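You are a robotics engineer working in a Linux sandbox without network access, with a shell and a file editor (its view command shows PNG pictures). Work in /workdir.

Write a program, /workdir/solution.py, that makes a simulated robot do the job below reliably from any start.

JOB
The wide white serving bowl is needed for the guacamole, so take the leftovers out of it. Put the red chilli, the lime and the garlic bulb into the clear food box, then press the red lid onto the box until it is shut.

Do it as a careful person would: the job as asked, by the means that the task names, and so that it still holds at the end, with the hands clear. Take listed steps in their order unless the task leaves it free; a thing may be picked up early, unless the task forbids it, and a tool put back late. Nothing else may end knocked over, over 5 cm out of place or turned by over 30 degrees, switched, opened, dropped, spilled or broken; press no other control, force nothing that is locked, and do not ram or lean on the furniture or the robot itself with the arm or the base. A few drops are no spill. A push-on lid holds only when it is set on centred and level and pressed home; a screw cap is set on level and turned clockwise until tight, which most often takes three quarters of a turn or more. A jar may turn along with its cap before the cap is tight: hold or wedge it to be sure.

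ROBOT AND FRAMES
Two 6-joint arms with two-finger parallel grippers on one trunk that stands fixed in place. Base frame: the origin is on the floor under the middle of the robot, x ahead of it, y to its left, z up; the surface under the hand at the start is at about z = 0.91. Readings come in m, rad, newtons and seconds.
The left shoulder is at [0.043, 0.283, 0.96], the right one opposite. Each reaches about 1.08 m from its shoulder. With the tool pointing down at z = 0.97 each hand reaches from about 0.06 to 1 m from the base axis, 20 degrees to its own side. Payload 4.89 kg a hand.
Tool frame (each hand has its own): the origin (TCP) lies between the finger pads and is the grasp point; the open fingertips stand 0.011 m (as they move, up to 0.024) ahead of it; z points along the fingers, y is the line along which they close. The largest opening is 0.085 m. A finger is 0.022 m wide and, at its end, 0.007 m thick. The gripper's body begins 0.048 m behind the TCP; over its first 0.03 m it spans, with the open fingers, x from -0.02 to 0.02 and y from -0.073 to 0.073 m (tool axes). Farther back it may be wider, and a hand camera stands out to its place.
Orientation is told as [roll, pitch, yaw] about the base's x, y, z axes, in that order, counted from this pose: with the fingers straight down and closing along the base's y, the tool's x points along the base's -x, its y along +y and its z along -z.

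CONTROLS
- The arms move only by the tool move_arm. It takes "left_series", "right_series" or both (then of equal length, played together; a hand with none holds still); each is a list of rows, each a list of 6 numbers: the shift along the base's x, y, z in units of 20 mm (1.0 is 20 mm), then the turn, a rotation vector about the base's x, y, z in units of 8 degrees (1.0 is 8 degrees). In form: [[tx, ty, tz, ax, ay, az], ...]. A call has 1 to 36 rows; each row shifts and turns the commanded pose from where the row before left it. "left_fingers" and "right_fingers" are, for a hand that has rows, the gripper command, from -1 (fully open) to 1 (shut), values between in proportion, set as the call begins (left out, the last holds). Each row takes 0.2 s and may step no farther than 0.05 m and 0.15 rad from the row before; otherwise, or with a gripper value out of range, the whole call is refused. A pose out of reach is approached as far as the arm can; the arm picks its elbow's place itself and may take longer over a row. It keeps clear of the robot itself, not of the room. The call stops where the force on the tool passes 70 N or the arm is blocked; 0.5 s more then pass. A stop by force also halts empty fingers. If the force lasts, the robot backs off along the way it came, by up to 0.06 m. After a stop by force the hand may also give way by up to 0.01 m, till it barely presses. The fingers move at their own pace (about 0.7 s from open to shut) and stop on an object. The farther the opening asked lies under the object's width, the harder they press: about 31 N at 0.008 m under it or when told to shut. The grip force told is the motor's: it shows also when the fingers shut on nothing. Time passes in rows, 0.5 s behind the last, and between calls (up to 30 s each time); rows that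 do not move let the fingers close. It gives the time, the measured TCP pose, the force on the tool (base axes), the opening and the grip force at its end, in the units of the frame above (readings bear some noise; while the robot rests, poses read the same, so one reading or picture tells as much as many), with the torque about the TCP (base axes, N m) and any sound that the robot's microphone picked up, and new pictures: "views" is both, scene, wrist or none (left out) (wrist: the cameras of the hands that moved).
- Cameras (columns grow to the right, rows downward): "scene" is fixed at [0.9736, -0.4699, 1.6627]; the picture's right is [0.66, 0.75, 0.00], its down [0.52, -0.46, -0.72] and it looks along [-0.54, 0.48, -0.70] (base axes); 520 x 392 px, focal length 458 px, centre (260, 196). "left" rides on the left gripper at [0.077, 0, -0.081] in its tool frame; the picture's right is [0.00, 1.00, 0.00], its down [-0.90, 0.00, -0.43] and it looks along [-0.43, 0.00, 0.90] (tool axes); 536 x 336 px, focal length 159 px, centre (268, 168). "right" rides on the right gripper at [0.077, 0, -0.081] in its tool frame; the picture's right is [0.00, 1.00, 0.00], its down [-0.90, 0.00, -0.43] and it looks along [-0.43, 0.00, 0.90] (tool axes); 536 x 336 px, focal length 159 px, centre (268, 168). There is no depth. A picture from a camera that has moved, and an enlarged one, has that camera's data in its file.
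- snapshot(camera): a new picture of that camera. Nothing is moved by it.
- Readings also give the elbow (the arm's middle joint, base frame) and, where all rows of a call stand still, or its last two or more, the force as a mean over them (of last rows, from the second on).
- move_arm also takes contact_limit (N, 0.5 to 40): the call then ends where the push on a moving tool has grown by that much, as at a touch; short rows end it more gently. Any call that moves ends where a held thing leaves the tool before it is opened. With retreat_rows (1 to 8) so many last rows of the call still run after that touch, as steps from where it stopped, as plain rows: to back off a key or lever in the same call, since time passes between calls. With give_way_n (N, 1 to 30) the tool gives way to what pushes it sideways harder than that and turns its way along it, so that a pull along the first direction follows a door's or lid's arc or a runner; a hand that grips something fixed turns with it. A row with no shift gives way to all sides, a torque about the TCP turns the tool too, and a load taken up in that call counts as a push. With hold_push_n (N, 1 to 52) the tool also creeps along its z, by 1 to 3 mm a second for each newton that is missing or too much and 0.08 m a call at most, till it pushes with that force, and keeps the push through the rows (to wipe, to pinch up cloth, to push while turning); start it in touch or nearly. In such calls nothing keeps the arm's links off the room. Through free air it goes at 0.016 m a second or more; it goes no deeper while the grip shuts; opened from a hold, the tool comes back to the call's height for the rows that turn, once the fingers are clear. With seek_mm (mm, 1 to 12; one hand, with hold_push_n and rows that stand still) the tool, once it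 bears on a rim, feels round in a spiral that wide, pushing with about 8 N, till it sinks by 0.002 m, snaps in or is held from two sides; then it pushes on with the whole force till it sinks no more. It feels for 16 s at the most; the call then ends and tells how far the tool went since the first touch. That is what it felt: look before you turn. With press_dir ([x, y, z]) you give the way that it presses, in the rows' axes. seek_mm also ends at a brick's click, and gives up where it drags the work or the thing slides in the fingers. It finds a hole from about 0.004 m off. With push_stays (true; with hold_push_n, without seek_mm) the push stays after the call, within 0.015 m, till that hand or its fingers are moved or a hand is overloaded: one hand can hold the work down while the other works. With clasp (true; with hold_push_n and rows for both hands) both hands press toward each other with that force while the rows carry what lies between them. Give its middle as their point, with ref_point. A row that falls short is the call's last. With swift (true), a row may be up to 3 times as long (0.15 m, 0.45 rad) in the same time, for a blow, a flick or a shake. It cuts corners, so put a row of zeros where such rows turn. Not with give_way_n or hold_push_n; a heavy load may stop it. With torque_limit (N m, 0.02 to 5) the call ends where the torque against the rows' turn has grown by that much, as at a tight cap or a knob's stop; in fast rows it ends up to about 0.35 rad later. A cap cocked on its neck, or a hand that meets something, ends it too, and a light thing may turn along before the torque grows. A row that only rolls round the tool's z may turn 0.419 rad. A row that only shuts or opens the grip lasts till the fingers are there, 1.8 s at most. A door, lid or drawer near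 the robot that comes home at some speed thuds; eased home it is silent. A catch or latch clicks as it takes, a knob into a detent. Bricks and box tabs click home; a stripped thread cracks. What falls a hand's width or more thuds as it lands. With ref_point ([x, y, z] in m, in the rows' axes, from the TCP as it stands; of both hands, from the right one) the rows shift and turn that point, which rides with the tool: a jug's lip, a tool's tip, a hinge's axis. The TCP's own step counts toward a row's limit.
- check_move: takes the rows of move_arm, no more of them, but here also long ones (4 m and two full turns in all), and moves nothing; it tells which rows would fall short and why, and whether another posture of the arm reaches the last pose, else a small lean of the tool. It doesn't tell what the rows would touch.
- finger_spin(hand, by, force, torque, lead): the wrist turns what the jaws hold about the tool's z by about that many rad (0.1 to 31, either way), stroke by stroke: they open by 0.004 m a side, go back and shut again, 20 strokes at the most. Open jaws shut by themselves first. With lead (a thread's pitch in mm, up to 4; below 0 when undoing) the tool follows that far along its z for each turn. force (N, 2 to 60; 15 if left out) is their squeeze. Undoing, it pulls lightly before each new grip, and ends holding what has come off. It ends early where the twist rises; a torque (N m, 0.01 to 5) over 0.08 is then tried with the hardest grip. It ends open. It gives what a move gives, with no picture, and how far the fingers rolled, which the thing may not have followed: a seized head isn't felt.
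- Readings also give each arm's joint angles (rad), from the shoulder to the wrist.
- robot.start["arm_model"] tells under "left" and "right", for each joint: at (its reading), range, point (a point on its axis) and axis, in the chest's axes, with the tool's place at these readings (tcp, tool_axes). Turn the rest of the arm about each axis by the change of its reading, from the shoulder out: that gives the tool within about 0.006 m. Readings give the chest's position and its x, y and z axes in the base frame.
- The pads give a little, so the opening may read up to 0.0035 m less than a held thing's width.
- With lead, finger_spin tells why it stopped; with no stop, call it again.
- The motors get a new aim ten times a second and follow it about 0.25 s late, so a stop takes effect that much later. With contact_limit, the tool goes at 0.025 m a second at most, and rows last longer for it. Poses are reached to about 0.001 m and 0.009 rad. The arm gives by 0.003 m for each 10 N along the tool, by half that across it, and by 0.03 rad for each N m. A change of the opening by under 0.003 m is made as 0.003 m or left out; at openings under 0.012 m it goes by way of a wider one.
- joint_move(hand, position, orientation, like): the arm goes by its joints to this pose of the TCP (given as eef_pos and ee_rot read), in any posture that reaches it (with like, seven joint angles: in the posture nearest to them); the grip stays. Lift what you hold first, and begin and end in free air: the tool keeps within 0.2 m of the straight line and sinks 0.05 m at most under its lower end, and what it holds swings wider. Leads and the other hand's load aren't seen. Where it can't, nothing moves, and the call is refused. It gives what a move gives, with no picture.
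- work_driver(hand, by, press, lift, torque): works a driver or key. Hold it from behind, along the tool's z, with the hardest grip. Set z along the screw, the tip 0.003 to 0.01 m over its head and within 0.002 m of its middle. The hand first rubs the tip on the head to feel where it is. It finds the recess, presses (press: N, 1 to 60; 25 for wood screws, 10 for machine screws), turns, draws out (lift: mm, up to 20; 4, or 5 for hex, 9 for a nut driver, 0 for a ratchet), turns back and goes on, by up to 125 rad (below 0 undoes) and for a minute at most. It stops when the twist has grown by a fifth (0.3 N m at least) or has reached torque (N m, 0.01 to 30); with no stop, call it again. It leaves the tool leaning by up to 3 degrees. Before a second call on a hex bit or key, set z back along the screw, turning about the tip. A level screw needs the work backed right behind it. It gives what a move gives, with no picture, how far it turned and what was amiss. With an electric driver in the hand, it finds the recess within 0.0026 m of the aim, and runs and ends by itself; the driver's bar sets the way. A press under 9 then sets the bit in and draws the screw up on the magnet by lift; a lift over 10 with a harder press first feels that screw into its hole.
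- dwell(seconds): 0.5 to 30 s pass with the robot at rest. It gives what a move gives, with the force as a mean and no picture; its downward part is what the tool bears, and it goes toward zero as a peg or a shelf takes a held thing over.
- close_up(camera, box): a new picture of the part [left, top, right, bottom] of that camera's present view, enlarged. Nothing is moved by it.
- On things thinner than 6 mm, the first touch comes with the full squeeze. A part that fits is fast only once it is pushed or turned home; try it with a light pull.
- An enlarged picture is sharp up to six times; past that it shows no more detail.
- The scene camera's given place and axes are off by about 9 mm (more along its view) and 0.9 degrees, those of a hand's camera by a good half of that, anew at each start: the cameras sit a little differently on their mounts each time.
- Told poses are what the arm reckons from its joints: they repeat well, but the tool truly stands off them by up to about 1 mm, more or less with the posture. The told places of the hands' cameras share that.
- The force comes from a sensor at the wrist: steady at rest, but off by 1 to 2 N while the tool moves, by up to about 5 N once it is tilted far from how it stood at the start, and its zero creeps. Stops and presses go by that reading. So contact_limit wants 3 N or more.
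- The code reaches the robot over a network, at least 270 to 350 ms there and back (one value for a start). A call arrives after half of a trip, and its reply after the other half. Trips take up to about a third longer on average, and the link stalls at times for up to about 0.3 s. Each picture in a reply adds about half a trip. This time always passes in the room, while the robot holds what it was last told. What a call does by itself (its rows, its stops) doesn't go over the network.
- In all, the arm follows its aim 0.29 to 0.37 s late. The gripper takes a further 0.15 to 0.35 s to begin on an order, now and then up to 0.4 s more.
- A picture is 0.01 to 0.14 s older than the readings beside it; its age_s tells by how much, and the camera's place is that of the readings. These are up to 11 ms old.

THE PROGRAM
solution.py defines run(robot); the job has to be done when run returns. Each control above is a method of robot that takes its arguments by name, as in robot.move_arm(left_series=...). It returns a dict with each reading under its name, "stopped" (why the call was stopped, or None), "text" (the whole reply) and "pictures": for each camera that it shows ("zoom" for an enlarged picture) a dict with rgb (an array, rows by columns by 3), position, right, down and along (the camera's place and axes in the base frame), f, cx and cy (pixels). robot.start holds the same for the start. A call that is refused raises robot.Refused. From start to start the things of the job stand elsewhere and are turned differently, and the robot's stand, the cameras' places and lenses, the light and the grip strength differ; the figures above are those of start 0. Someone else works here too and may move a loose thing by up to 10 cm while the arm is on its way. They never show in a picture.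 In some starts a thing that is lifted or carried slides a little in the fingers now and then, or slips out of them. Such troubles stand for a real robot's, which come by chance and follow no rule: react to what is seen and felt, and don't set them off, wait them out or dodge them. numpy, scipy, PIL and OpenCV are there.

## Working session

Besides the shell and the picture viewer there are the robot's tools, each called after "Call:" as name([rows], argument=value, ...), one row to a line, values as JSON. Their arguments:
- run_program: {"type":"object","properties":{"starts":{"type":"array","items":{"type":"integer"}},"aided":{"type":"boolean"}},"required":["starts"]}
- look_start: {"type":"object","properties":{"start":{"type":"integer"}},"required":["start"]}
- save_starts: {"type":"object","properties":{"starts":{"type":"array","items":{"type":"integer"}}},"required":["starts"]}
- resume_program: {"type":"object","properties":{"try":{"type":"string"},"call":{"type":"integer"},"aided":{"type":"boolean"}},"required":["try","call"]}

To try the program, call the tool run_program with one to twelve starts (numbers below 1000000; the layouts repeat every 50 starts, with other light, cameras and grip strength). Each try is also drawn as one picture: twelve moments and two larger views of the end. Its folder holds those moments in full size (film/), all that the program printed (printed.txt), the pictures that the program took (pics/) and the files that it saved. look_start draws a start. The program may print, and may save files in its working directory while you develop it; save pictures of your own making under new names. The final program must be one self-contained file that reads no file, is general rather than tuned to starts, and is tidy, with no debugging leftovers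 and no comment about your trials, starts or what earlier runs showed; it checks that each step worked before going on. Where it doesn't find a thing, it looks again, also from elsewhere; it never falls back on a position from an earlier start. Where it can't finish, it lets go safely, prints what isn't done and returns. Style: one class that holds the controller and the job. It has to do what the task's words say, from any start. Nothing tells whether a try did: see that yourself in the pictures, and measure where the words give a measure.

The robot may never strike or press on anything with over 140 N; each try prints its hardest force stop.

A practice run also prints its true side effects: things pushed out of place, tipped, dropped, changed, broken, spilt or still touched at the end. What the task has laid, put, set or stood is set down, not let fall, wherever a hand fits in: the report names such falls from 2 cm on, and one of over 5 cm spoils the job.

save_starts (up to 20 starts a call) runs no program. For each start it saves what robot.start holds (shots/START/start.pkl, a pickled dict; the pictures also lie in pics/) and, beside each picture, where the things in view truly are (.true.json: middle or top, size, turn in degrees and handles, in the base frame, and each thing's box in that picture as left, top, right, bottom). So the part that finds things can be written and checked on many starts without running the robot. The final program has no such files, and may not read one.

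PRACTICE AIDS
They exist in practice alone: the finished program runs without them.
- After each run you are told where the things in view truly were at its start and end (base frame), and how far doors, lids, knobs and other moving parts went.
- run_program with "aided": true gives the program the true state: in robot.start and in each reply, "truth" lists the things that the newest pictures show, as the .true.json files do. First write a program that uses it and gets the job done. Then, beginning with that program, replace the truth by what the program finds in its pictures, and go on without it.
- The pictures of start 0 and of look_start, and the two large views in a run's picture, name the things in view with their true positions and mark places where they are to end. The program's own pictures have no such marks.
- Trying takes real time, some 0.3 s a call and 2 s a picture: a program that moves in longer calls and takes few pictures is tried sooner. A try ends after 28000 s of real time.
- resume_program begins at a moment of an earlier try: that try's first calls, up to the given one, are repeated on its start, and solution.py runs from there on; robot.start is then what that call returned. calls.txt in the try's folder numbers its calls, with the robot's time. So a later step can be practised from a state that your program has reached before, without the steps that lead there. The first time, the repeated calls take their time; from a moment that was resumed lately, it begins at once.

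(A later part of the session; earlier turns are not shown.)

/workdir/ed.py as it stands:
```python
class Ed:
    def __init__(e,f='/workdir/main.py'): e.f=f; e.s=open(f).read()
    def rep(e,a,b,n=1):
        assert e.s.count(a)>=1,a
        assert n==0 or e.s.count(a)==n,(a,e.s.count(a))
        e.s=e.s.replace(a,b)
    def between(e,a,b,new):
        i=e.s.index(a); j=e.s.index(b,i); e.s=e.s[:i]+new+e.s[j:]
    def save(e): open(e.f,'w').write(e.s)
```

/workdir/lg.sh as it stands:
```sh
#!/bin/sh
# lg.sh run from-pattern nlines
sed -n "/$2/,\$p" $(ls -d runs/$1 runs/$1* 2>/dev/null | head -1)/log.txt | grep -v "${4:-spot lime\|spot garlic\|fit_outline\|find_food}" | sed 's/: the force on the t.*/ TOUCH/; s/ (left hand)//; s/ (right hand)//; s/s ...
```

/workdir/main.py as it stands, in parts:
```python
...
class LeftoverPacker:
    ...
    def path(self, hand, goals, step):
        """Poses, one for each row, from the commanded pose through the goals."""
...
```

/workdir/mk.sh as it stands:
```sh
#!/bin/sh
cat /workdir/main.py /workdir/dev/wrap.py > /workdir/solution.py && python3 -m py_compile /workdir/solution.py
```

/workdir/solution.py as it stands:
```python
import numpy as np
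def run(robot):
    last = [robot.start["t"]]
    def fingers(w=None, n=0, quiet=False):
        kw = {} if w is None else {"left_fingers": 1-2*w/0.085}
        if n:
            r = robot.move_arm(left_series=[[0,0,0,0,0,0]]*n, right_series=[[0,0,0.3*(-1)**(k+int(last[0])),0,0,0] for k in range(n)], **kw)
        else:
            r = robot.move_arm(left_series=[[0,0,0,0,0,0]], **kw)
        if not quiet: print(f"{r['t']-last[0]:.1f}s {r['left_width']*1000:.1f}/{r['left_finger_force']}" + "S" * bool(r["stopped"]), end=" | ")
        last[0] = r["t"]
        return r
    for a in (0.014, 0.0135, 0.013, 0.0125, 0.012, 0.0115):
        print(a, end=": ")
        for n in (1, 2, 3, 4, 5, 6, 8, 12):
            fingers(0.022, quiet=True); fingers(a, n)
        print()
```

```bash
cd /workdir && cat > dev/tc.py <<'EOF'
import numpy as np
def run(robot):
    t0 = robot.start["t"]
    def fingers(w=None, n=2):
        kw = {} if w is None else {"left_fingers": 1-2*w/0.085}
        r = robot.move_arm(left_series=[[0,0,0,0,0,0]]*n, right_series=[[0,0,0.3*(-1)**k,0,0,0] for k in range(n)], **kw)
        print(f"{r['t']-t0:.1f}s {r['left_width']*1000:.1f}/{r['left_finger_force']} {r['left_contact_force']}", r["stopped"])
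        return r
    print(fingers(0.015)["text"])
    fingers(); fingers()
EOF
cp dev/tc.py solution.py
```

```text
(no output)
```

Call:
resume_program(try="038_start15", call=32)

```text
start 15: the program ran to its end; ended at 80 s after 3 calls; force stops 0; side effects: chilli broken; chilli is still touched; picture: runs/050_start15/film.png
truly, at the start (base frame, m): chilli middle [0.694, 0.154, 0.928], turned -108.0 degrees; food box middle [0.746, -0.08, 0.94], turned 96.0 degrees; lime middle [0.665, 0.177, 0.941], turned -34.0 degrees; garlic bulb middle [0.645, 0.133, 0.948], turned -41.0 degrees; serving bowl middle [0.69, 0.15, 0.96], turned -90.0 degrees; lid middle [0.466, -0.26, 0.918], turned -90.0 degrees; potato masher middle [0.71, 0.52, 0.94], turned -90.0 degrees
truly, at the end (base frame, m): chilli middle [0.686, 0.15, 0.931], turned -117.0 degrees; food box middle [0.746, -0.08, 0.94], turned 96.0 degrees; lime middle [0.661, 0.175, 0.942], turned -36.0 degrees; garlic bulb middle [0.726, 0.187, 0.952], turned 167.0 degrees; serving bowl middle [0.69, 0.15, 0.96], turned -90.0 degrees; third worktop cupboard drawer middle [0.635, 0.06, 0.761], slid to 0.0 (shut 0.0, open 0.34); blue glass mixing bowl middle [1.057, 0.081, 0.964], turned -90.0 degrees; lid middle [0.466, -0.26, 0.918], turned -90.0 degrees
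truly, parts that move: third worktop cupboard drawer slides from 0 (shut) to 340 (open) mm: 0 at the start, 0 to 0 on the way, 0 at the end
1.3s 16.4/14.9 [0.5, -1.1, 0.4] None
t: 77.6
left_eef_pos: [0.6746, 0.1258, 0.945]
left_ee_rot: [0.0, 0.002, 1.107]
left_contact_force: [0.5, -1.1, 0.4]
left_wrist_torque: [0.05, -0.03, -0.03]
left_width: 0.0164
left_finger_force: 14.9
left_joint angles: [0.248, 0.501, 0.0, 1.45, 1.951, 1.569, 1.354]
left_elbow: [0.2562, 0.3629, 1.3332]
right_eef_pos: [0.4193, -0.5597, 1.1897]
right_ee_rot: [-0.002, 0.002, 0.0]
right_contact_force: [-0.3, 0.4, 0.4]
right_wrist_torque: [-0.05, -0.04, 0.02]
right_width: 0.0851
right_finger_force: 0.0
right_joint angles: [-0.724, -0.297, 0.0, 1.7, 1.401, 1.573, -0.724]
right_elbow: [-0.0289, -0.3319, 1.3661]
left joints allow a turn about the tool's z of: [4.363, -1.571]
right joints allow a turn about the tool's z of: [3.665, -2.269]
chest position: [0.0, 0.0, 0.9601]
chest axes: [[1.0, 0.0, 0.0], [0.0, 1.0, 0.0], [0.0, 0.0, 1.0]]
2.5s 14.8/0.0 [-0.1, -0.4, 0.4] stopped in row 2 (left hand): the held thing left the tool; the commanded pose is now the measured one
3.8s 14.8/0.4 [-0.3, -0.3, 0.4] None
```

```bash
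cd /workdir && cat > gq.py <<'EOF'
import sys,glob,re
for food in sys.argv[2:]:
  print("==",food)
  for d in sorted(glob.glob(f'/workdir/runs/{sys.argv[1]}*'),key=lambda d:(d.split('/')[-1][:3],int(d.split('start')[-1]))):
    L=open(d+'/log.txt').read().splitlines(); width={}; on=False; tp=0
    for l in L:
        m=re.match(r'  = plan_grasp (.*?) ->.* width=([\d.]+) room=([-\d.]+)',l)
        if m: width[m[1]]=(float(m[2])*1000,float(m[3])*1000)
        m=re.match(r'> pick \((.*?),',l)
        if m and m[1].startswith(food): on=True; out=[]; name=m[1]
        m=re.match(r'    #(\d+) t=([\d.]+) \w rows=(\d+).* w=([\d.]+)/([\d.]+)',l)
        if m:
            if on and (m[3]=='1' or out): out.append((f"#{m[1]} " if not out else "")+f"{'' if m[3]=='1' else 'L'}{float(m[4])*1000:.1f}/{m[5]}({float(m[2])-tp:.1f}){'S' if 'held thing' in l else ''}")
            tp=float(m[2])
        m=re.match(r'  = pick .*-> (\w+)',l)
        if m and on:
            on=False; print(d.split('_')[-1], "est %.1f room %.1f:"%width[name], ' '.join(out), '' if m[1]=='True' else 'FAIL')
EOF
python3 gq.py 038 lime garlic
```

```text
== lime
start1 est 48.5 room 4.9: #71 53.1/0.0(1.7) 53.1/0.1(1.2) 49.3/0.1(1.5) 49.3/0.0(1.2) 46.4/5.3(2.5)S L46.4/6.5(2.8) 
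start2 est 48.5 room 5.5: #63 52.9/0.1(1.7) 52.9/0.0(1.2) 48.7/0.0(1.9) 48.7/0.2(1.1) 45.9/6.1(1.7) L45.9/6.3(2.8) 
start5 est 48.0 room 5.2: #63 52.4/0.0(1.5) 52.4/0.1(1.1) 48.4/0.1(1.3) 48.4/0.1(1.1) 45.6/4.8(1.5) 45.6/4.0(1.1) 44.4/12.3(1.5) L44.4/12.5(2.7) 
start6 est 48.0 room 6.0: #63 51.8/0.2(1.7) 51.8/0.0(1.1) 48.0/0.0(1.9) 48.0/0.2(1.2) 46.4/4.6(1.9) 46.4/4.6(1.2) 45.1/13.1(1.6) L45.1/13.5(2.8) 
start7 est 48.0 room 7.0: #65 51.9/0.0(1.6) 51.9/0.0(1.3) 48.0/0.1(1.9) 48.0/0.1(1.2) 46.4/5.2(2.0) L46.4/5.2(2.8) 
start9 est 48.4 room 6.8: #63 52.4/0.0(1.6) 52.4/0.1(1.1) 48.3/0.1(1.4) 48.3/0.1(1.2) 46.7/6.3(2.5) L46.7/6.4(2.7) 
start13 est 48.5 room 12.0: #92 52.5/0.1(1.5) 52.5/0.1(1.1) 48.3/0.4(1.8) 48.3/0.3(1.0) 46.5/5.1(2.3) L45.3/6.9(2.7) 
start14 est 48.5 room 7.8: #65 52.4/0.1(1.5) 52.4/0.0(1.2) 48.3/0.1(1.8) 48.3/0.2(1.1) 46.4/3.6(1.8) 46.4/4.0(1.2) 45.6/10.9(2.0) L45.1/11.3(2.8) 
start15 est 48.5 room 5.2: #65 52.0/0.0(1.7) 52.0/0.2(1.1) 48.4/0.0(1.7) 48.4/0.0(1.1) 46.8/5.7(1.7) L46.8/6.3(2.7) 
start21 est 48.0 room 7.3: #78 52.5/0.3(1.5) 52.5/0.0(1.2) 48.3/0.1(1.6) 48.3/0.1(1.2) 45.1/4.3(1.5) 45.1/4.3(1.1) 44.5/11.8(2.0) L44.5/11.4(2.9) 
start36 est 48.4 room 7.6:  FAIL
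start36 est 48.4 room 7.4: #72 52.4/0.1(1.7) 52.4/0.1(1.2) 48.4/0.1(1.9) 48.4/0.1(1.3) 46.1/3.6(2.0) 46.1/3.7(1.2) 44.8/13.4(1.5) L44.8/13.6(2.9) 
start40 est 48.5 room 6.8: #73 52.8/0.1(1.7) 52.8/0.2(1.1) 48.8/0.1(1.3) 48.8/0.0(1.1) 46.4/3.4(1.3) 46.4/4.0(1.1) 44.9/14.9(1.9) L44.9/14.9(2.7) 
== garlic
start1 est 52.0 room 5.2: #18 54.8/1.4(1.6) 54.8/1.2(1.3) 54.8/21.8(1.5) L54.8/21.6(2.9) 
start1 est 52.0 room 5.2: #105 54.5/0.5(1.8) 54.5/0.3(1.2) 52.8/12.7(2.2) L49.3/0.1(1.4)S 76.0/0.1(1.8) L76.0/0.0(2.1) FAIL
start1 est 52.0 room 6.4: #118 54.8/1.7(1.8) 54.8/1.4(1.1) 54.8/21.5(1.6) L54.8/20.5(2.7) 
start2 est 52.0 room 5.6: #18 54.3/0.1(1.6) 54.3/0.1(1.1) 54.0/19.6(1.5) L54.0/15.2(3.6) 
start2 est 52.0 room 6.3: #97 56.3/6.8(1.8) 56.3/6.7(1.1) 56.3/22.8(2.1) L56.3/23.2(2.8) 
start5 est 52.0 room 6.3: #18 54.8/1.1(1.5) 54.8/0.9(1.1) 54.8/11.3(1.9) L52.8/8.6(2.7) 
start5 est 52.0 room 5.1:  FAIL
start5 est 52.0 room 5.2: #106 56.0/5.7(1.9) 56.0/6.1(1.1) 56.0/16.9(1.5) L53.2/9.9(2.7) 
start6 est 52.0 room 5.1: #18 54.7/1.3(1.7) 54.7/1.2(1.2) 54.7/15.9(1.4) L54.7/15.8(2.8) 
start6 est 52.0 room 6.6: #99 56.0/6.2(2.6) 56.0/6.0(1.1) 56.0/17.3(1.7) L55.0/14.5(2.7) 
start7 est 52.0 room 5.6: #18 54.8/0.9(1.8) 54.8/0.4(1.2) 54.8/15.3(1.7) L54.8/15.8(2.8) 
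start7 est 52.0 room 5.9: #101 55.7/4.6(1.8) 55.7/4.5(1.3) 55.7/19.9(1.6) L55.7/20.0(2.8) 
start9 est 52.0 room 5.5: #18 54.7/1.0(1.7) 54.7/1.2(1.1) 54.7/18.1(2.0) L54.7/17.6(2.7) 
start9 est 52.0 room 6.0: #97 55.5/4.5(1.6) 55.5/4.1(1.3) 55.5/18.9(2.1) L55.5/18.4(2.9) 
start13 est 52.0 room 5.8: #17 54.9/1.0(1.4) 54.9/0.8(1.2) 54.9/19.7(2.1) L54.9/19.6(2.7) 
start13 est 52.0 room 4.5: #126 56.1/7.9(2.3) 56.1/7.9(1.1) 56.1/23.8(2.1) L56.1/24.1(2.7) 
start14 est 52.0 room 5.7: #18 54.8/1.3(1.8) 54.8/0.9(1.1) 54.8/12.8(1.6) L54.8/12.9(2.7) 
start14 est 52.0 room 6.0: #101 55.6/2.9(2.3) 55.6/2.5(1.2) 55.6/13.3(1.5) L55.1/12.0(2.8) 
start15 est 52.0 room 5.0: #18 54.7/1.0(1.7) 54.7/1.0(1.1) 54.7/20.2(1.4) L54.7/20.5(2.7) 
start15 est 52.0 room 6.0: #101 53.6/0.2(1.5) 53.6/0.5(1.1) 53.6/16.3(1.3) L53.3/15.0(2.7) 
start21 est 52.0 room 5.3: #18 54.7/0.0(1.8) 54.7/0.5(1.2) 54.7/12.7(2.1) L54.7/13.3(2.8) 
start21 est 52.0 room 5.7: #117 55.7/2.8(1.5) 55.7/2.8(1.2) 55.7/16.8(1.4) L55.7/16.5(2.7) 
start36 est 52.0 room 6.0: #18 55.3/1.2(1.9) 55.3/2.2(1.3) 55.3/13.0(1.6) L55.3/13.0(2.8) 
start36 est 52.0 room 5.5: #110 55.6/3.6(1.6) 55.6/3.7(1.2) 55.6/16.7(1.7) L55.6/16.7(2.9) 
start40 est 52.0 room 5.0: #18 54.3/0.1(1.5) 54.3/0.4(1.1) 54.3/15.1(1.5) L54.3/15.2(2.7) 
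start40 est 52.0 room 6.1: #109 56.1/6.5(1.5) 56.1/6.3(1.1) 56.1/20.3(2.1) L56.1/20.3(2.7) 
```

```bash
cd /workdir && cat > solution.py <<'EOF'
import numpy as np
def run(robot):
    last = [robot.start["t"]]
    def fingers(w=None, quiet=False):
        kw = {} if w is None else {"left_fingers": 1-2*w/0.085}
        r = robot.move_arm(left_series=[[0,0,0,0,0,0]], **kw)
        if not quiet: print(f"{r['t']-last[0]:.1f}s {r['left_width']*1000:.1f}/{r['left_finger_force']}" + "S" * bool(r["stopped"]), end=" ")
        last[0] = r["t"]
        return r
    for a in [0.013]*6 + [0.0135]*4 + [0.0125]*4 + [0.014]*3 + list(np.arange(0.012, 0.006, -0.0005)):
        print(f"[{a*1000:.1f}]", end=" "); fingers(0.020, True); r = fingers(a); q = fingers(None, True); print("|", end=" ")
        if r["stopped"] or q["stopped"] or q["left_width"] < 0.0149: print(q["left_width"], q["left_finger_force"]); break
EOF
```

```text
(no output)
```

Call:
resume_program(try="038_start15", call=32)

```text
start 15: the program ran to its end; ended at 104 s after 21 calls; force stops 0; side effects: chilli is still touched; picture: runs/051_start15/film.png
truly, at the start (base frame, m): chilli middle [0.694, 0.154, 0.928], turned -108.0 degrees; food box middle [0.746, -0.08, 0.94], turned 96.0 degrees; lime middle [0.665, 0.177, 0.941], turned -34.0 degrees; garlic bulb middle [0.645, 0.133, 0.948], turned -41.0 degrees; serving bowl middle [0.69, 0.15, 0.96], turned -90.0 degrees; lid middle [0.466, -0.26, 0.918], turned -90.0 degrees; potato masher middle [0.71, 0.52, 0.94], turned -90.0 degrees
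truly, at the end (base frame, m): chilli middle [0.68, 0.151, 0.927], turned -105.0 degrees; food box middle [0.746, -0.08, 0.94], turned 96.0 degrees; lime middle [0.66, 0.175, 0.942], turned -37.0 degrees; garlic bulb middle [0.724, 0.186, 0.949], turned 161.0 degrees; serving bowl middle [0.69, 0.15, 0.96], turned -90.0 degrees; third worktop cupboard drawer middle [0.635, 0.06, 0.761], slid to 0.0 (shut 0.0, open 0.34); blue glass mixing bowl middle [1.057, 0.081, 0.964], turned -90.0 degrees; lid middle [0.466, -0.26, 0.918], turned -90.0 degrees
truly, parts that move: third worktop cupboard drawer slides from 0 (shut) to 340 (open) mm: 0 at the start, 0 to 0 on the way, 0 at the end
[13.0] 1.3s 16.4/14.2 | [13.0] 1.5s 16.4/11.6 | [13.0] 1.5s 16.4/11.3 | [13.0] 1.5s 16.4/11.6 | [13.0] 1.5s 16.4/11.5 | [13.0] 1.3s 16.4/11.2 | [13.5] 1.5s 13.7/1.0 | 0.0137 1.0
```

Call:
resume_program(try="038_start2", call=32)

```text
start 2: the program ran to its end; ended at 91 s after 9 calls; force stops 0; side effects: lime is still touched; chilli is still touched; picture: runs/052_start2/film.png
truly, at the start (base frame, m): chilli middle [0.644, 0.204, 0.928], turned -108.0 degrees; food box middle [0.488, -0.173, 0.94], turned -56.0 degrees; lime middle [0.615, 0.227, 0.941], turned -34.0 degrees; garlic bulb middle [0.595, 0.183, 0.948], turned -41.0 degrees; serving bowl middle [0.64, 0.2, 0.96], turned -90.0 degrees; lid middle [0.58, -0.391, 0.918], turned -90.0 degrees
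truly, at the end (base frame, m): chilli middle [0.63, 0.201, 0.926], turned -105.0 degrees; food box middle [0.488, -0.173, 0.94], turned -56.0 degrees; lime middle [0.607, 0.218, 0.941], turned -32.0 degrees; garlic bulb middle [0.673, 0.237, 0.949], turned 161.0 degrees; serving bowl middle [0.64, 0.2, 0.96], turned -90.0 degrees; avocado cube middle [0.955, 0.16, 0.94], turned -99.0 degrees; avocado cube middle [0.966, 0.189, 0.939], turned -88.0 degrees; scored avocado cube middle [0.905, -0.01, 0.95], turned 103.0 degrees; scored avocado cube middle [0.894, -0.036, 0.951], turned 103.0 degrees; lid middle [0.58, -0.391, 0.918], turned -90.0 degrees; avocado cube middle [0.979, 0.147, 0.934], turned -93.0 degrees; scored avocado cube middle [0.892, -0.059, 0.953], turned 103.0 degrees; avocado cube middle [0.987, 0.169, 0.942], turned -96.0 degrees; scored avocado cube middle [0.925, -0.03, 0.95], turned 103.0 degrees; avocado cube middle [0.992, 0.126, 0.939], turned -99.0 degrees; scored avocado cube middle [0.915, -0.056, 0.95], turned 103.0 degrees
[13.0] 1.5s 16.0/12.7 | [13.0] 1.5s 16.0/13.3 | [13.0] 1.5s 14.3/2.9 | 0.0143 3.2
```

Call:
resume_program(try="038_start5", call=32)

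```text
start 5: the program ran to its end; ended at 110 s after 21 calls; force stops 0; side effects: chilli is still touched; picture: runs/053_start5/film.png
truly, at the start (base frame, m): chilli middle [0.694, 0.154, 0.928], turned -108.0 degrees; food box middle [0.734, -0.108, 0.94], turned 20.0 degrees; lime middle [0.665, 0.177, 0.941], turned -34.0 degrees; garlic bulb middle [0.645, 0.133, 0.948], turned -41.0 degrees; lid middle [0.577, -0.26, 0.918], turned -90.0 degrees; serving bowl middle [0.69, 0.15, 0.96], turned -90.0 degrees
truly, at the end (base frame, m): chilli middle [0.683, 0.15, 0.926], turned -103.0 degrees; food box middle [0.734, -0.108, 0.94], turned 20.0 degrees; lime middle [0.662, 0.176, 0.942], turned -33.0 degrees; garlic bulb middle [0.725, 0.184, 0.949], turned 163.0 degrees; serving bowl middle [0.69, 0.15, 0.96], turned -90.0 degrees; third worktop cupboard drawer middle [0.635, 0.06, 0.761], slid to 0.0 (shut 0.0, open 0.34); scored avocado cube middle [0.955, -0.06, 0.95], turned 103.0 degrees; blue glass mixing bowl middle [1.057, 0.081, 0.964], turned -90.0 degrees; fork middle [0.79, 0.52, 0.921], turned -90.0 degrees; potato masher middle [0.71, 0.52, 0.94], turned -90.0 degrees; lid middle [0.577, -0.26, 0.918], turned -90.0 degrees
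truly, parts that move: third worktop cupboard drawer slides from 0 (shut) to 340 (open) mm: 0 at the start, 0 to 0 on the way, 0 at the end
[13.0] 1.5s 16.4/8.7 | [13.0] 1.3s 16.4/8.5 | [13.0] 1.5s 16.4/8.1 | [13.0] 1.5s 16.4/7.9 | [13.0] 1.7s 16.0/7.9 | [13.0] 1.7s 16.0/7.1 | [13.5] 1.3s 13.6/0.7 | 0.014 1.3
```

```bash
cd /workdir && cat > solution.py <<'EOF'
import numpy as np
def run(robot):
    last = [robot.start["t"]]
    def fingers(w=None, quiet=False):
        kw = {} if w is None else {"left_fingers": 1-2*w/0.085}
        r = robot.move_arm(left_series=[[0,0,0,0,0,0]], **kw)
        if not quiet: print(f"{r['t']-last[0]:.1f}s {r['left_width']*1000:.1f}/{r['left_finger_force']}" + "S" * bool(r["stopped"]), end=" ")
        last[0] = r["t"]
        return r
    fingers(0.02)
    for a in ([0.0135, 0.0104, 0.0073, 0.004] if robot.start["left_eef_pos"][0] < 0.65 else [0.011, 0.0079, 0.0048]):
        print(f"[{a*1000:.1f}]", end=" "); fingers(a); fingers(); fingers(); fingers(); print("|", end=" ")
EOF
```

```text
(no output)
```

Call:
resume_program(try="038_start15", call=32)

```text
start 15: the program ran to its end; ended at 98 s after 13 calls; force stops 0; side effects: chilli broken; chilli is still touched; picture: runs/054_start15/film.png
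truly, at the start (base frame, m): chilli middle [0.694, 0.154, 0.928], turned -108.0 degrees; food box middle [0.746, -0.08, 0.94], turned 96.0 degrees; lime middle [0.665, 0.177, 0.941], turned -34.0 degrees; garlic bulb middle [0.645, 0.133, 0.948], turned -41.0 degrees; serving bowl middle [0.69, 0.15, 0.96], turned -90.0 degrees; lid middle [0.466, -0.26, 0.918], turned -90.0 degrees; potato masher middle [0.71, 0.52, 0.94], turned -90.0 degrees
truly, at the end (base frame, m): chilli middle [0.687, 0.15, 0.932], turned -115.0 degrees; food box middle [0.746, -0.08, 0.94], turned 96.0 degrees; lime middle [0.661, 0.176, 0.942], turned -34.0 degrees; garlic bulb middle [0.725, 0.188, 0.952], turned 168.0 degrees; serving bowl middle [0.69, 0.151, 0.96], turned -89.0 degrees; third worktop cupboard drawer middle [0.635, 0.06, 0.761], slid to 0.0 (shut 0.0, open 0.34); blue glass mixing bowl middle [1.057, 0.081, 0.964], turned -90.0 degrees; lid middle [0.466, -0.26, 0.918], turned -90.0 degrees
truly, parts that move: third worktop cupboard drawer slides from 0 (shut) to 340 (open) mm: 0 at the start, 0 to 0 on the way, 0 at the end
1.5s 20.3/0.0 [11.0] 1.5s 15.1/20.6 1.1s 15.1/20.5 1.1s 15.1/20.2 1.1s 15.1/20.0 | [7.9] 1.8s 12.1/15.9 1.1s 12.1/15.6 1.1s 12.1/15.6 1.1s 12.1/15.9 | [4.8] 5.8s 12.1/15.4 1.1s 12.1/15.7 1.8s 12.1/34.5 1.1s 12.1/34.3 |
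```

Call:
resume_program(try="038_start2", call=32)

```text
start 2: the program ran to its end; ended at 104 s after 17 calls; force stops 0; side effects: chilli broken; chilli is still touched; picture: runs/055_start2/film.png
truly, at the start (base frame, m): chilli middle [0.644, 0.204, 0.928], turned -108.0 degrees; food box middle [0.488, -0.173, 0.94], turned -56.0 degrees; lime middle [0.615, 0.227, 0.941], turned -34.0 degrees; garlic bulb middle [0.595, 0.183, 0.948], turned -41.0 degrees; serving bowl middle [0.64, 0.2, 0.96], turned -90.0 degrees; lid middle [0.58, -0.391, 0.918], turned -90.0 degrees
truly, at the end (base frame, m): chilli middle [0.634, 0.2, 0.931], turned -112.0 degrees; food box middle [0.488, -0.173, 0.94], turned -56.0 degrees; lime middle [0.611, 0.226, 0.942], turned -34.0 degrees; garlic bulb middle [0.672, 0.238, 0.949], turned 163.0 degrees; serving bowl middle [0.639, 0.201, 0.96], turned -89.0 degrees; avocado cube middle [0.955, 0.16, 0.94], turned -99.0 degrees; scored avocado cube middle [0.905, -0.01, 0.95], turned 103.0 degrees; avocado cube middle [0.966, 0.189, 0.939], turned -88.0 degrees; scored avocado cube middle [0.894, -0.036, 0.951], turned 103.0 degrees; lid middle [0.58, -0.391, 0.918], turned -90.0 degrees; avocado cube middle [0.979, 0.147, 0.934], turned -93.0 degrees; scored avocado cube middle [0.892, -0.059, 0.953], turned 103.0 degrees; avocado cube middle [0.987, 0.169, 0.942], turned -96.0 degrees; scored avocado cube middle [0.925, -0.03, 0.95], turned 103.0 degrees; avocado cube middle [0.992, 0.126, 0.939], turned -99.0 degrees; scored avocado cube middle [0.915, -0.056, 0.95], turned 103.0 degrees
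1.5s 19.9/0.7 [13.5] 1.5s 16.5/8.9 1.2s 16.5/9.2 1.1s 16.5/8.9 1.1s 16.5/8.5 | [10.4] 1.5s 15.7/19.5 1.2s 15.7/19.7 1.1s 15.7/19.3 1.1s 15.7/19.4 | [7.3] 2.0s 11.2/16.3 1.1s 11.2/15.9 1.1s 11.2/15.8 1.1s 11.2/16.4 | [4.0] 6.0s 11.2/16.2 1.1s 11.2/16.0 1.1s 11.2/16.3 1.1s 11.2/16.0 |
```

```bash
cd /workdir && cat > /tmp/e2.py <<'EOF'
import sys; sys.path.insert(0,'/workdir')
from ed import Ed
e=Ed()
e.between("# The openings asked in turn","# How far from the box's middle",'''# The openings asked in turn, counted from a food's width, and the grip force that is enough to carry it.
# Each lies clearly above or under the width, since the gripper does not hold a bare touch steadily.
SQUEEZES = {"chilli": ((0.003, -0.0038, -0.007), 5), "lime": ((0.002, -0.0075, -0.011), 7), "garlic bulb": ((0.006, -0.002, -0.006, -0.01), 10)}
''')
e.rep("0.08 * abs(along - 0.014)","0.08 * abs(along - 0.024)")
e.save()
EOF
python3 /tmp/e2.py && ./mk.sh; for s in 1 15 21; do echo "=== $s"; ./lg.sh 038_start$s "> lay_lid" 200 "fit_outline|THING|spot" | grep -v "^#" | cut -c1-170 | head -42; done
```

```text
=== 1
> lay_lid (0) #143
TRUE lid ([0.73, -0.111, 0.994], -125.0, 0)
TRUE lid ([0.73, -0.112, 0.994], -125.0, 0)
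= fit_outline box -> {position=[0.7049, -0.1132, 0.968] axes=R(h=55.1,z=[0.0, 0.0, 1.0]) share=0.9385 sure=True}
= fit_outline lid -> {position=[0.7299, -0.1106, 0.986] axes=R(h=54.8,z=[0.01, -0.0, 1.0]) share=0.9744 sure=True}
grip [0.0014, 0.0426, 0.037] [ 0.05 -0.13 -0.74]
= check_pinch  -> True
TRUE lid ([0.705, -0.113, 0.98], -125.0, 1)
TRUE lid ([0.705, -0.112, 0.977], -125.0, 7)
= lay_lid  -> None
= fit_outline lid -> {position=[0.7147, -0.1156, 0.91] axes=R(h=55.8,z=[0.0, 0.0, 1.0]) share=0.1707 sure=False}
= rough_lid  -> {position=[0.7002, -0.1139, 0.9726] axes=R(h=-126.5,z=[-0.21, 0.11, 0.97]) error=0.0000}
= fit_outline lid -> {position=[0.7041, -0.1121, 0.969] axes=R(h=54.6,z=[-0.06, 0.12, 0.99]) share=1.0000 sure=True}
= off_seat  -> (0.0021,0.0062)
> nudge_lid (right) #150
TRUE chilli ([0.689, -0.108, 0.921], -123.0, 71)
TRUE garlic bulb ([0.691, -0.144, 0.954], 137.0, 35)
TRUE lid ([0.706, -0.113, 0.975], -125.0, 4)
TRUE lime ([0.73, -0.093, 0.938], -64.0, 10)
= nudge_lid right -> None
= fit_outline lid -> {position=[0.6907, -0.142, 0.91] axes=R(h=55.6,z=[0.0, 0.0, 1.0]) share=0.2683 sure=False}
= rough_lid  -> {position=[0.7026, -0.1133, 0.9704] axes=R(h=-126.0,z=[-0.06, 0.06, 1.0]) error=0.0001}
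= fit_outline lid -> {position=[0.7047, -0.1125, 0.9674] axes=R(h=55.1,z=[0.04, 0.07, 1.0]) share=1.0000 sure=True}
= off_seat  -> (0.0009,0.0021)
> nudge_lid (right) #157
TRUE chilli ([0.688, -0.11, 0.921], -123.0, 70)
TRUE food box ([0.705, -0.116, 0.94], 55.0, 0)
TRUE lime ([0.729, -0.095, 0.938], -64.0, 10)
TRUE garlic bulb ([0.689, -0.146, 0.953], 136.0, 36)
TRUE lid ([0.704, -0.116, 0.975], -125.0, 4)
TRUE food box ([0.704, -0.116, 0.94], 55.0, 0)
= nudge_lid right -> None
= fit_outline lid -> {position=[0.7029, -0.1338, 0.91] axes=R(h=56.2,z=[0.0, 0.0, 1.0]) share=0.2125 sure=False}
= rough_lid  -> {position=[0.7002, -0.1167, 0.9684] axes=R(h=-126.3,z=[-0.11, 0.05, 0.99]) error=0.0001}
= fit_outline lid -> {position=[0.703, -0.1156, 0.967] axes=R(h=55.1,z=[0.04, 0.06, 1.0]) share=1.0000 sure=True}
= off_seat  -> (0.0033,0.0014)
> nudge_lid (right) #164
TRUE chilli ([0.686, -0.113, 0.921], -123.0, 70)
TRUE food box ([0.703, -0.119, 0.94], 55.0, 0)
TRUE lime ([0.727, -0.098, 0.938], -64.0, 10)
TRUE garlic bulb ([0.688, -0.149, 0.953], 135.0, 36)
TRUE lid ([0.703, -0.119, 0.975], -125.0, 4)
=== 15
> lay_lid (0) #126
TRUE lid ([0.724, -0.066, 0.994], -84.0, 0)
TRUE lid ([0.723, -0.066, 0.994], -84.0, 0)
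= fit_outline box -> {position=[0.7451, -0.08, 0.968] axes=R(h=96.3,z=[0.0, 0.0, 1.0]) share=0.8462 sure=True}
= fit_outline box -> {position=[0.7451, -0.08, 0.968] axes=R(h=96.3,z=[0.0, 0.0, 1.0]) share=0.8462 sure=True}
= fit_outline lid -> {position=[0.7222, -0.0653, 0.9851] axes=R(h=96.3,z=[-0.01, 0.0, 1.0]) share=1.0000 sure=True}
grip [-0.0001, -0.0441, 0.0378] [-0.24 -0.05  0.31]
= check_pinch  -> True
TRUE lid ([0.745, -0.081, 0.98], -84.0, 0)
TRUE lid ([0.745, -0.081, 0.981], -84.0, 0)
TRUE lid ([0.746, -0.081, 0.974], -84.0, 4)
= lay_lid  -> None
= fit_outline lid -> {position=[0.7396, -0.05, 0.91] axes=R(h=97.4,z=[0.0, 0.0, 1.0]) share=0.1829 sure=False}
= rough_lid  -> {position=[0.7446, -0.0773, 0.9674] axes=R(h=-84.4,z=[-0.04, 0.06, 1.0]) error=0.0001}
= fit_outline lid -> {position=[0.745, -0.0801, 0.966] axes=R(h=96.2,z=[-0.05, 0.04, 1.0]) share=1.0000 sure=True}
= off_seat  -> (0.0004,-0.0001)
> nudge_lid (right) #134
= nudge_lid right -> None
= fit_outline lid -> {position=[0.76, -0.046, 0.91] axes=R(h=97.2,z=[0.0, 0.0, 1.0]) share=0.3293 sure=False}
= rough_lid  -> {position=[0.7447, -0.0772, 0.9674] axes=R(h=-84.3,z=[-0.03, 0.06, 1.0]) error=0.0001}
= fit_outline lid -> {position=[0.7451, -0.0801, 0.9659] axes=R(h=96.2,z=[-0.05, 0.04, 1.0]) share=1.0000 sure=True}
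= off_seat  -> (0.0003,-0.0002)
> nudge_lid (right) #136
= nudge_lid right -> None
= fit_outline lid -> {position=[0.76, -0.0461, 0.91] axes=R(h=97.2,z=[0.0, 0.0, 1.0]) share=0.3354 sure=False}
= rough_lid  -> {position=[0.7447, -0.077, 0.9674] axes=R(h=-84.3,z=[-0.04, 0.06, 1.0]) error=0.0000}
= fit_outline lid -> {position=[0.7451, -0.0802, 0.966] axes=R(h=96.2,z=[-0.05, 0.04, 1.0]) share=1.0000 sure=True}
= off_seat  -> (0.0003,-0.0002)
> nudge_lid (right) #138
= nudge_lid right -> None
= fit_outline lid -> {position=[0.76, -0.0462, 0.91] axes=R(h=97.2,z=[0.0, 0.0, 1.0]) share=0.3415 sure=False}
= rough_lid  -> {position=[0.7447, -0.0775, 0.9676] axes=R(h=-84.2,z=[-0.04, 0.06, 1.0]) error=0.0000}
= fit_outline lid -> {position=[0.7451, -0.0802, 0.966] axes=R(h=96.2,z=[-0.05, 0.04, 1.0]) share=1.0000 sure=True}
= off_seat  -> (0.0003,-0.0002)
> nudge_lid (right) #140
= nudge_lid right -> None
= fit_outline lid -> {position=[0.76, -0.0461, 0.91] axes=R(h=97.2,z=[0.0, 0.0, 1.0]) share=0.3354 sure=False}
= rough_lid  -> {position=[0.7447, -0.0774, 0.9676] axes=R(h=-84.3,z=[-0.04, 0.06, 1.0]) error=0.0000}
= fit_outline lid -> {position=[0.7451, -0.0802, 0.9659] axes=R(h=96.2,z=[-0.05, 0.04, 1.0]) share=1.0000 sure=True}
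= off_seat  -> (0.0003,-0.0001)
> press_lid (right) #142
TRUE chilli ([0.772, -0.083, 0.922], -86.0, 127)
=== 21
> lay_lid (0) #142
TRUE lid ([0.823, -0.188, 0.954], -171.0, 40)
= lay_lid  -> None
TRUE lid ([0.816, -0.192, 0.95], -168.0, 43)
= fit_outline lid -> {position=[0.8011, -0.1839, 0.91] axes=R(h=12.0,z=[0.0, 0.0, 1.0]) share=0.2622 sure=False}
= rough_lid  -> {position=[0.813, -0.1839, 0.9475] axes=R(h=12.6,z=[0.13, -0.58, 0.8]) error=0.0001}
= fit_outline lid -> {position=[0.825, -0.137, 0.9941] axes=R(h=12.2,z=[0.0, -0.0, 1.0]) share=0.2317 sure=False}
= fit_outline lid -> {position=[0.8138, -0.1855, 0.943] axes=R(h=12.5,z=[0.15, -0.68, 0.72]) share=0.9875 sure=True}
= off_seat  -> (0.0803,-0.0034)
= plan_pinch  -> {cost=1.8666 hand=right side=1 grip={position=[0.0, 0.0432, 0.0374] axes=R(h=180.0,z=[0.0, 0.0, -1.0])} end=0}
> take_lid ({cost=1.8666 hand=right side=1 grip={position=[0.0, 0.0432, 0.0374] axes=R(h=180.0,z=[0.0, 0.0, -1.0])} end=0}) #145
= fit_outline lid -> {position=[0.8057, -0.1583, 0.91] axes=R(h=13.0,z=[0.0, 0.0, 1.0]) share=0.5260 sure=False}
= rough_lid  -> {position=[0.8142, -0.1867, 0.9434] axes=R(h=12.6,z=[0.17, -0.7, 0.7]) error=0.0008}
= fit_outline lid -> {position=[0.8137, -0.1847, 0.9437] axes=R(h=12.5,z=[0.14, -0.67, 0.73]) share=0.9613 sure=True}
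TRUE lid ([0.816, -0.192, 0.95], -168.0, 44)
TRUE garlic bulb ([0.78, -0.128, 0.952], 1.0, 48)
TRUE lid ([0.816, -0.191, 0.95], -167.0, 44)
= take_lid  -> True
> lay_lid (0) #151
TRUE garlic bulb ([0.78, -0.128, 0.952], 1.0, 47)
TRUE lid ([0.82, -0.138, 0.994], -170.0, 0)
= fit_outline box -> {position=[0.7979, -0.1197, 0.968] axes=R(h=9.5,z=[0.0, 0.0, 1.0]) share=0.6860 sure=True}
= fit_outline box -> {position=[0.7688, -0.161, 0.968] axes=R(h=100.3,z=[0.0, 0.0, 1.0]) share=0.3889 sure=False}
= fit_outline lid -> {position=[0.8197, -0.1372, 0.9863] axes=R(h=9.5,z=[0.01, -0.04, 1.0]) share=0.9327 sure=True}
grip [-0.0007, 0.0431, 0.0344] [ 0.14 -0.17 -2.12]
= check_pinch  -> True
TRUE garlic bulb ([0.78, -0.128, 0.952], 1.0, 48)
TRUE lid ([0.798, -0.122, 0.979], -170.0, 1)
TRUE food box ([0.799, -0.121, 0.941], 9.0, 0)
TRUE garlic bulb ([0.779, -0.128, 0.952], 1.0, 48)
TRUE lid ([0.798, -0.121, 0.979], -170.0, 1)
TRUE food box ([0.799, -0.121, 0.94], 9.0, 0)
TRUE garlic bulb ([0.779, -0.128, 0.952], 2.0, 47)
TRUE lid ([0.798, -0.121, 0.972], -171.0, 2)
= lay_lid  -> None
= fit_outline lid -> {position=[0.7719, -0.1229, 0.91] axes=R(h=3.5,z=[0.0, 0.0, 1.0]) share=0.1646 sure=False}
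= rough_lid  -> {position=[0.7978, -0.1193, 0.9673] axes=R(h=10.0,z=[0.05, -0.03, 1.0]) error=0.0001}
= fit_outline lid -> {position=[0.7972, -0.12, 0.9643] axes=R(h=9.1,z=[0.03, -0.03, 1.0]) share=1.0000 sure=True}
= off_seat  -> (0.0012,-0.0038)
> nudge_lid (right) #159
TRUE chilli ([0.787, -0.106, 0.921], -169.0, 71)
TRUE food box ([0.794, -0.122, 0.94], 9.0, 0)
```

```bash
cd /workdir && for s in 1 21; do echo "=== $s"; ./lg.sh 038_start$s "> place () #12[01]" 40 "fit_outline|THING" | cut -c1-250 | awk '/take_lid/{exit} {print}'; done; ls runs/038_start21/pics | tr '\n' ' '
```

```text
=== 1
> place () #121
= plan_release  -> {cost=0.0272 position=[0.6917, -0.1372, 0.962] over=[0.6917, -0.1372, 1.023] axes=R(h=173.8,z=[-0.16, -0.23, -0.96]) opening=0.0638 fall=0.0110 perch=0.0110 local=[-0.03, -0.002, 0.
TRUE garlic bulb ([0.717, -0.062, 1.068], -150.0, 34)
#122 t=284.9 l rows=8 [0.7189, -0.0582, 1.0803] [0.009, -0.005, 1.307] w=0.0545/20.5 F=[-0.2, 0.5, -0.2]  
TRUE garlic bulb ([0.717, -0.063, 1.055], -150.0, 34)
#123 t=286.1 l rows=1 [0.7193, -0.0585, 1.0667] [0.009, -0.005, 1.307] w=0.0545/20.2 F=[0.1, 0.1, 0.0]  
= fit_outline box -> {position=[0.7055, -0.1144, 0.968] axes=R(h=54.9,z=[0.0, 0.0, 1.0]) share=0.8092 sure=True}
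= fit_outline box -> {position=[0.7055, -0.1144, 0.968] axes=R(h=54.9,z=[0.0, 0.0, 1.0]) share=0.8092 sure=True}
= spot chilli -> {centre=[0.68, -0.1196, 0.9226] axis=[-0.654, -0.7565, -0.005] bow=[0.6015, -0.489, 0.0] error=0.0004}
= spot lime -> {centre=[0.7304, -0.0949, 0.9365] axis=[0.4025, -0.9152, 0.0188] bow=[0.0, 0.0, -0.0] error=0.0004}
= spot garlic bulb -> {centre=[0.7195, -0.0597, 1.049] axis=[0.2577, -0.9573, 0.1311] bow=[0.0, 0.0, 0.0] error=0.0011}
= plan_release  -> {cost=0.0247 position=[0.6923, -0.1387, 0.9684] over=[0.6923, -0.1387, 1.0289] axes=R(h=175.5,z=[0.05, -0.27, -0.96]) opening=0.0635 fall=0.0115 perch=0.0090 local=[-0.032, -0.006, 
TRUE garlic bulb ([0.688, -0.14, 1.017], 136.0, 41)
#127 t=294.3 l rows=15 [0.6922, -0.1374, 1.029] [-0.265, -0.072, -0.08] w=0.0545/20.7 F=[-0.3, 0.6, 0.9]  
= fit_outline box -> {position=[0.7049, -0.1139, 0.968] axes=R(h=54.6,z=[0.0, 0.0, 1.0]) share=0.6641 sure=True}
= fit_outline box -> {position=[0.7049, -0.1139, 0.968] axes=R(h=54.6,z=[0.0, 0.0, 1.0]) share=0.6641 sure=True}
TRUE garlic bulb ([0.689, -0.14, 0.956], 136.0, 41)
#129 t=299.2 l rows=16 [0.6925, -0.1378, 0.9685] [-0.265, -0.072, -0.08] w=0.0545/20.0 F=[-0.1, 0.1, 2.0]  
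TRUE chilli ([0.689, -0.108, 0.921], -123.0, 70)
TRUE food box ([0.706, -0.115, 0.94], 55.0, 0)
TRUE lime ([0.73, -0.094, 0.938], -64.0, 10)
TRUE garlic bulb ([0.691, -0.143, 0.954], 137.0, 34)
#130 t=300.8 l rows=1 [0.6925, -0.1378, 0.9684] [-0.265, -0.07, -0.08] w=0.0632/0.0 F=[0.0, 0.3, 1.2]  
TRUE garlic bulb ([0.691, -0.144, 0.954], 137.0, 34)
#131 t=303.2 l rows=7 [0.692, -0.138, 1.028] [-0.265, -0.072, -0.08] w=0.0632/0.1 F=[-0.1, 0.0, 0.8]  
= place  -> True
> find_food (garlic bulb,box) #131
#132 t=306.9 l rows=14 [0.7199, -0.057, 1.066] [0.005, 0.004, 1.306] w=0.0632/0.0 F=[-0.3, -0.2, 0.2]  
= fit_outline box -> {position=[0.7054, -0.1147, 0.968] axes=R(h=55.1,z=[0.0, 0.0, 1.0]) share=0.9145 sure=True}
= spot chilli -> None
= spot lime -> {centre=[0.7306, -0.0946, 0.9363] axis=[-0.44, 0.8979, -0.0165] bow=[-0.0, -0.0, 0.0] error=0.0004}
= spot garlic bulb -> {centre=[0.6966, -0.1485, 0.9411] axis=[0.8442, 0.5361, 0.0] bow=[-0.0, 0.0, 0.0] error=0.0008}
= find_food garlic bulb -> None
= pack garlic bulb -> None
#135 t=312.6 l rows=17 [0.4205, 0.5621, 1.1894] [0.001, -0.003, -0.004] w=0.0632/0.0 F=[-0.1, 0.6, -0.2]  
THING small avocado half [1.0, -0.35, 0.95] [0.068, 0.054, 0.031] [0.935, 0.966]
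#136 t=315.9 r rows=12 [0.6867, -0.3531, 1.0587] [-0.002, 0.005, 0.0] w=0.0853/0.0 F=[0.1, -0.2, -0.1]  
= fit_outline lid -> {position=[0.6289, -0.3543, 0.91] axes=R(h=90.2,z=[0.0, 0.0, 1.0]) share=1.0000 sure=True}
= off_seat  -> (0.2761,-0.0610)
= plan_pinch  -> {cost=1.4421 hand=right side=1 grip={position=[0.0, 0.0432, 0.0374] axes=R(h=180.0,z=[0.0, 0.0, -1.0])} end=0}
=== 21
> place () #120
= plan_release  -> {cost=0.0397 position=[0.7721, -0.1243, 0.9669] over=[0.7721, -0.1243, 1.0231] axes=R(h=130.0,z=[0.04, -0.27, -0.96]) opening=0.0647 fall=0.0158 perch=0.0107 local=[-0.026, -0.002, 
TRUE garlic bulb ([0.774, -0.153, 1.06], -43.0, 30)
#121 t=321.6 l rows=30 [0.7665, -0.152, 1.0713] [0.211, 0.182, -2.767] w=0.0557/16.1 F=[-0.8, 0.1, -0.9]  
TRUE garlic bulb ([0.775, -0.153, 1.047], -43.0, 30)
#122 t=323.3 l rows=1 [0.7668, -0.1521, 1.0586] [0.211, 0.182, -2.767] w=0.0557/14.0 F=[-0.4, -0.4, 0.0]  
= fit_outline box -> {position=[0.7982, -0.1208, 0.968] axes=R(h=9.0,z=[0.0, 0.0, 1.0]) share=0.7552 sure=True}
= fit_outline box -> {position=[0.7982, -0.1208, 0.968] axes=R(h=9.0,z=[0.0, 0.0, 1.0]) share=0.7552 sure=True}
= spot chilli -> {centre=[0.7756, -0.1063, 0.9226] axis=[-0.999, -0.0446, -0.0025] bow=[0.0672, -0.8094, 0.0] error=0.0004}
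= spot lime -> {centre=[0.835, -0.1216, 0.9375] axis=[0.3007, -0.9537, -0.0035] bow=[0.0, 0.0, -0.0] error=0.0004}
= spot garlic bulb -> {centre=[0.7712, -0.1545, 1.0407] axis=[-0.4214, -0.9066, 0.0206] bow=[0.0, 0.0, 0.0] error=0.0025}
= plan_release  -> {cost=0.0259 position=[0.7767, -0.1252, 0.9692] over=[0.7767, -0.1252, 1.0299] axes=R(h=68.0,z=[0.04, -0.27, -0.96]) opening=0.0647 fall=0.0113 perch=0.0094 local=[-0.022, -0.006, 0
TRUE garlic bulb ([0.781, -0.126, 1.016], -2.0, 53)
#126 t=330.4 l rows=10 [0.7778, -0.126, 1.0298] [0.142, -0.241, -1.951] w=0.0557/13.4 F=[-1.1, 0.7, -0.8]  
TRUE garlic bulb ([0.781, -0.125, 1.016], -2.0, 53)
= fit_outline box -> {position=[0.7984, -0.1208, 0.968] axes=R(h=8.7,z=[0.0, 0.0, 1.0]) share=0.5942 sure=True}
= fit_outline box -> {position=[0.7984, -0.1208, 0.968] axes=R(h=8.7,z=[0.0, 0.0, 1.0]) share=0.5942 sure=True}
TRUE garlic bulb ([0.781, -0.125, 0.955], -3.0, 53)
#128 t=335.2 l rows=16 [0.778, -0.1259, 0.9684] [0.141, -0.239, -1.953] w=0.0557/14.1 F=[-1.1, 0.9, 0.3]  
TRUE garlic bulb ([0.78, -0.128, 0.952], 0.0, 48)
#129 t=336.8 l rows=1 [0.778, -0.126, 0.9684] [0.141, -0.239, -1.953] w=0.0643/0.1 F=[-0.8, 1.1, 0.3]  
#130 t=339.2 l rows=7 [0.7778, -0.1255, 1.0282] [0.141, -0.239, -1.951] w=0.0643/0.0 F=[-1.2, 0.5, -0.6]  
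= place  -> True
> find_food (garlic bulb,box) #130
#131 t=342.2 l rows=10 [0.7674, -0.1519, 1.0588] [0.206, 0.188, -2.766] w=0.0643/0.1 F=[-0.1, 0.2, -0.2]  
= fit_outline box -> {position=[0.7981, -0.1209, 0.968] axes=R(h=9.2,z=[0.0, 0.0, 1.0]) share=0.8707 sure=True}
= spot chilli -> None
= spot lime -> {centre=[0.8349, -0.1215, 0.9375] axis=[-0.3034, 0.9529, 0.0025] bow=[-0.0, -0.0, 0.0] error=0.0005}
= spot garlic bulb -> {centre=[0.7739, -0.1374, 0.9398] axis=[0.9599, -0.2805, 0.0] bow=[0.0, 0.0, -0.0] error=0.0012}
= find_food garlic bulb -> None
= pack garlic bulb -> None
#134 t=349.2 l rows=24 [0.4218, 0.5587, 1.1895] [-0.005, -0.005, 0.003] w=0.0643/0.0 F=[0.5, 0.2, -0.1]  
#135 t=353.6 r rows=13 [0.7067, -0.2608, 1.0602] [-0.002, 0.002, 0.007] w=0.0/16.6 F=[-0.1, -0.4, -0.1]  
= fit_outline lid -> {position=[0.6484, -0.2592, 0.91] axes=R(h=90.1,z=[0.0, 0.0, 1.0]) share=1.0000 sure=True}
= off_seat  -> (0.2733,-0.0610)
= plan_pinch  -> {cost=1.7251 hand=right side=1 grip={position=[0.0, 0.0432, 0.0374] axes=R(h=180.0,z=[0.0, 0.0, -1.0])} end=0}
000_left.json 000_left.png 000_right.json 000_right.png 000_scene.json 000_scene.png 002_left.json 002_left.png 003_right.json 003_right.png 006_left.json 006_left.png 007_right.json 007_right.png 009_left.json 009_left.png 010_right.json 010_right.png 015_zoom.json 015_zoom.png 016_zoom.json 016_zoom.png 019_zoom.json 019_zoom.png 036_zoom.json 036_zoom.png 037_zoom.json 037_zoom.png 042_zoom.json 042_zoom.png 052_zoom.json 052_zoom.png 053_zoom.json 053_zoom.png 054_zoom.json 054_zoom.png 057_zoom.json 057_zoom.png 065_zoom.json 065_zoom.png 066_zoom.json 066_zoom.png 079_zoom.json 079_zoom.png 080_zoom.json 080_zoom.png 092_zoom.json 092_zoom.png 093_zoom.json 093_zoom.png 095_zoom.json 095_zoom.png 096_zoom.json 096_zoom.png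 100_zoom.json 100_zoom.png 116_zoom.json 116_zoom.png 117_zoom.json 117_zoom.png 118_zoom.json 118_zoom.png 121_zoom.json 121_zoom.png 128_zoom.json 128_zoom.png 129_zoom.json 129_zoom.png 140_zoom.json 140_zoom.png 141_zoom.json 141_zoom.png 143_zoom.json 143_zoom.png 144_zoom.json 144_zoom.png 147_zoom.json 147_zoom.png 157_zoom.json 157_zoom.png 158_zoom.json 158_zoom.png 159_zoom.json 159_zoom.png 161_zoom.json 161_zoom.png 167_zoom.json 167_zoom.png 168_zoom.json 168_zoom.png 171_zoom.json 171_zoom.png 174_right.json 174_right.png 181_zoom.json 181_zoom.png 184_right.json 184_right.png 190_right.json 190_right.png 197_zoom.json 197_zoom.png 204_zoom.json 204_zoom.png 212_zoom.json 212_zoom.png 219_zoom.json 219_zoom.png 222_right.json 222_right.png 228_right.json 228_right.png 234_zoom.json 234_zoom.png 242_zoom.json 242_zoom.png 249_zoom.json 249_zoom.png 
```

```bash
cd /workdir && python3 - <<'EOF'
from PIL import Image
import numpy as np, glob
ims=[Image.open(f'runs/038_start21/pics/{n}_zoom.png').convert('RGB') for n in ('065','100','128','129','141','143')]
W,H=ims[0].size
o=Image.new('RGB',(3*W,2*H))
for k,i in enumerate(ims): o.paste(i,((k%3)*W,(k//3)*H))
o.save('/tmp/o.png')
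EOF
for d in runs/038_start*; do echo -n "$d: "; grep "TRUE chilli" $d/log.txt | tail -1 | tr -d '\n'; awk '/> take_lid/{exit} /TRUE garlic/{g=$0} END{print g}' $d/log.txt; done
```

```text
runs/038_start1:       TRUE chilli ([0.684, -0.116, 0.921], -123.0, 66)      TRUE garlic bulb ([0.691, -0.144, 0.954], 137.0, 34)
runs/038_start13:       TRUE chilli ([0.415, 0.154, 0.925], -73.0, 160)      TRUE garlic bulb ([0.449, 0.13, 0.943], -20.0, 32)
runs/038_start14:       TRUE chilli ([0.679, -0.036, 0.923], -179.0, 133)      TRUE garlic bulb ([0.704, -0.01, 0.941], -136.0, 15)
runs/038_start15:       TRUE chilli ([0.773, -0.083, 0.922], -86.0, 127)      TRUE garlic bulb ([0.739, -0.058, 0.94], -37.0, 0)
runs/038_start2:       TRUE chilli ([0.461, -0.176, 0.922], 124.0, 134)      TRUE garlic bulb ([0.51, -0.196, 0.943], 1.0, 37)
runs/038_start21:       TRUE chilli ([0.78, -0.104, 0.921], -168.0, 70)      TRUE garlic bulb ([0.78, -0.128, 0.952], 0.0, 48)
runs/038_start36:       TRUE chilli ([0.7, -0.153, 0.923], 96.0, 136)      TRUE garlic bulb ([0.726, -0.135, 0.942], -25.0, 22)
runs/038_start40:       TRUE chilli ([0.494, 0.122, 0.921], -92.0, 114)      TRUE garlic bulb ([0.463, 0.149, 0.94], -36.0, 0)
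runs/038_start5:       TRUE chilli ([0.73, -0.139, 0.922], -164.0, 116)      TRUE garlic bulb ([0.76, -0.105, 0.943], 89.0, 30)
runs/038_start6:       TRUE chilli ([0.689, -0.156, 0.922], -112.0, 133)      TRUE garlic bulb ([0.657, -0.157, 0.942], 126.0, 22)
runs/038_start7:       TRUE chilli ([0.766, -0.138, 0.921], 56.0, 60)      TRUE garlic bulb ([0.726, -0.168, 0.945], 47.0, 25)
runs/038_start9:       TRUE chilli ([0.503, 0.049, 0.922], -92.0, 123)      TRUE garlic bulb ([0.478, 0.093, 0.944], 157.0, 42)
```

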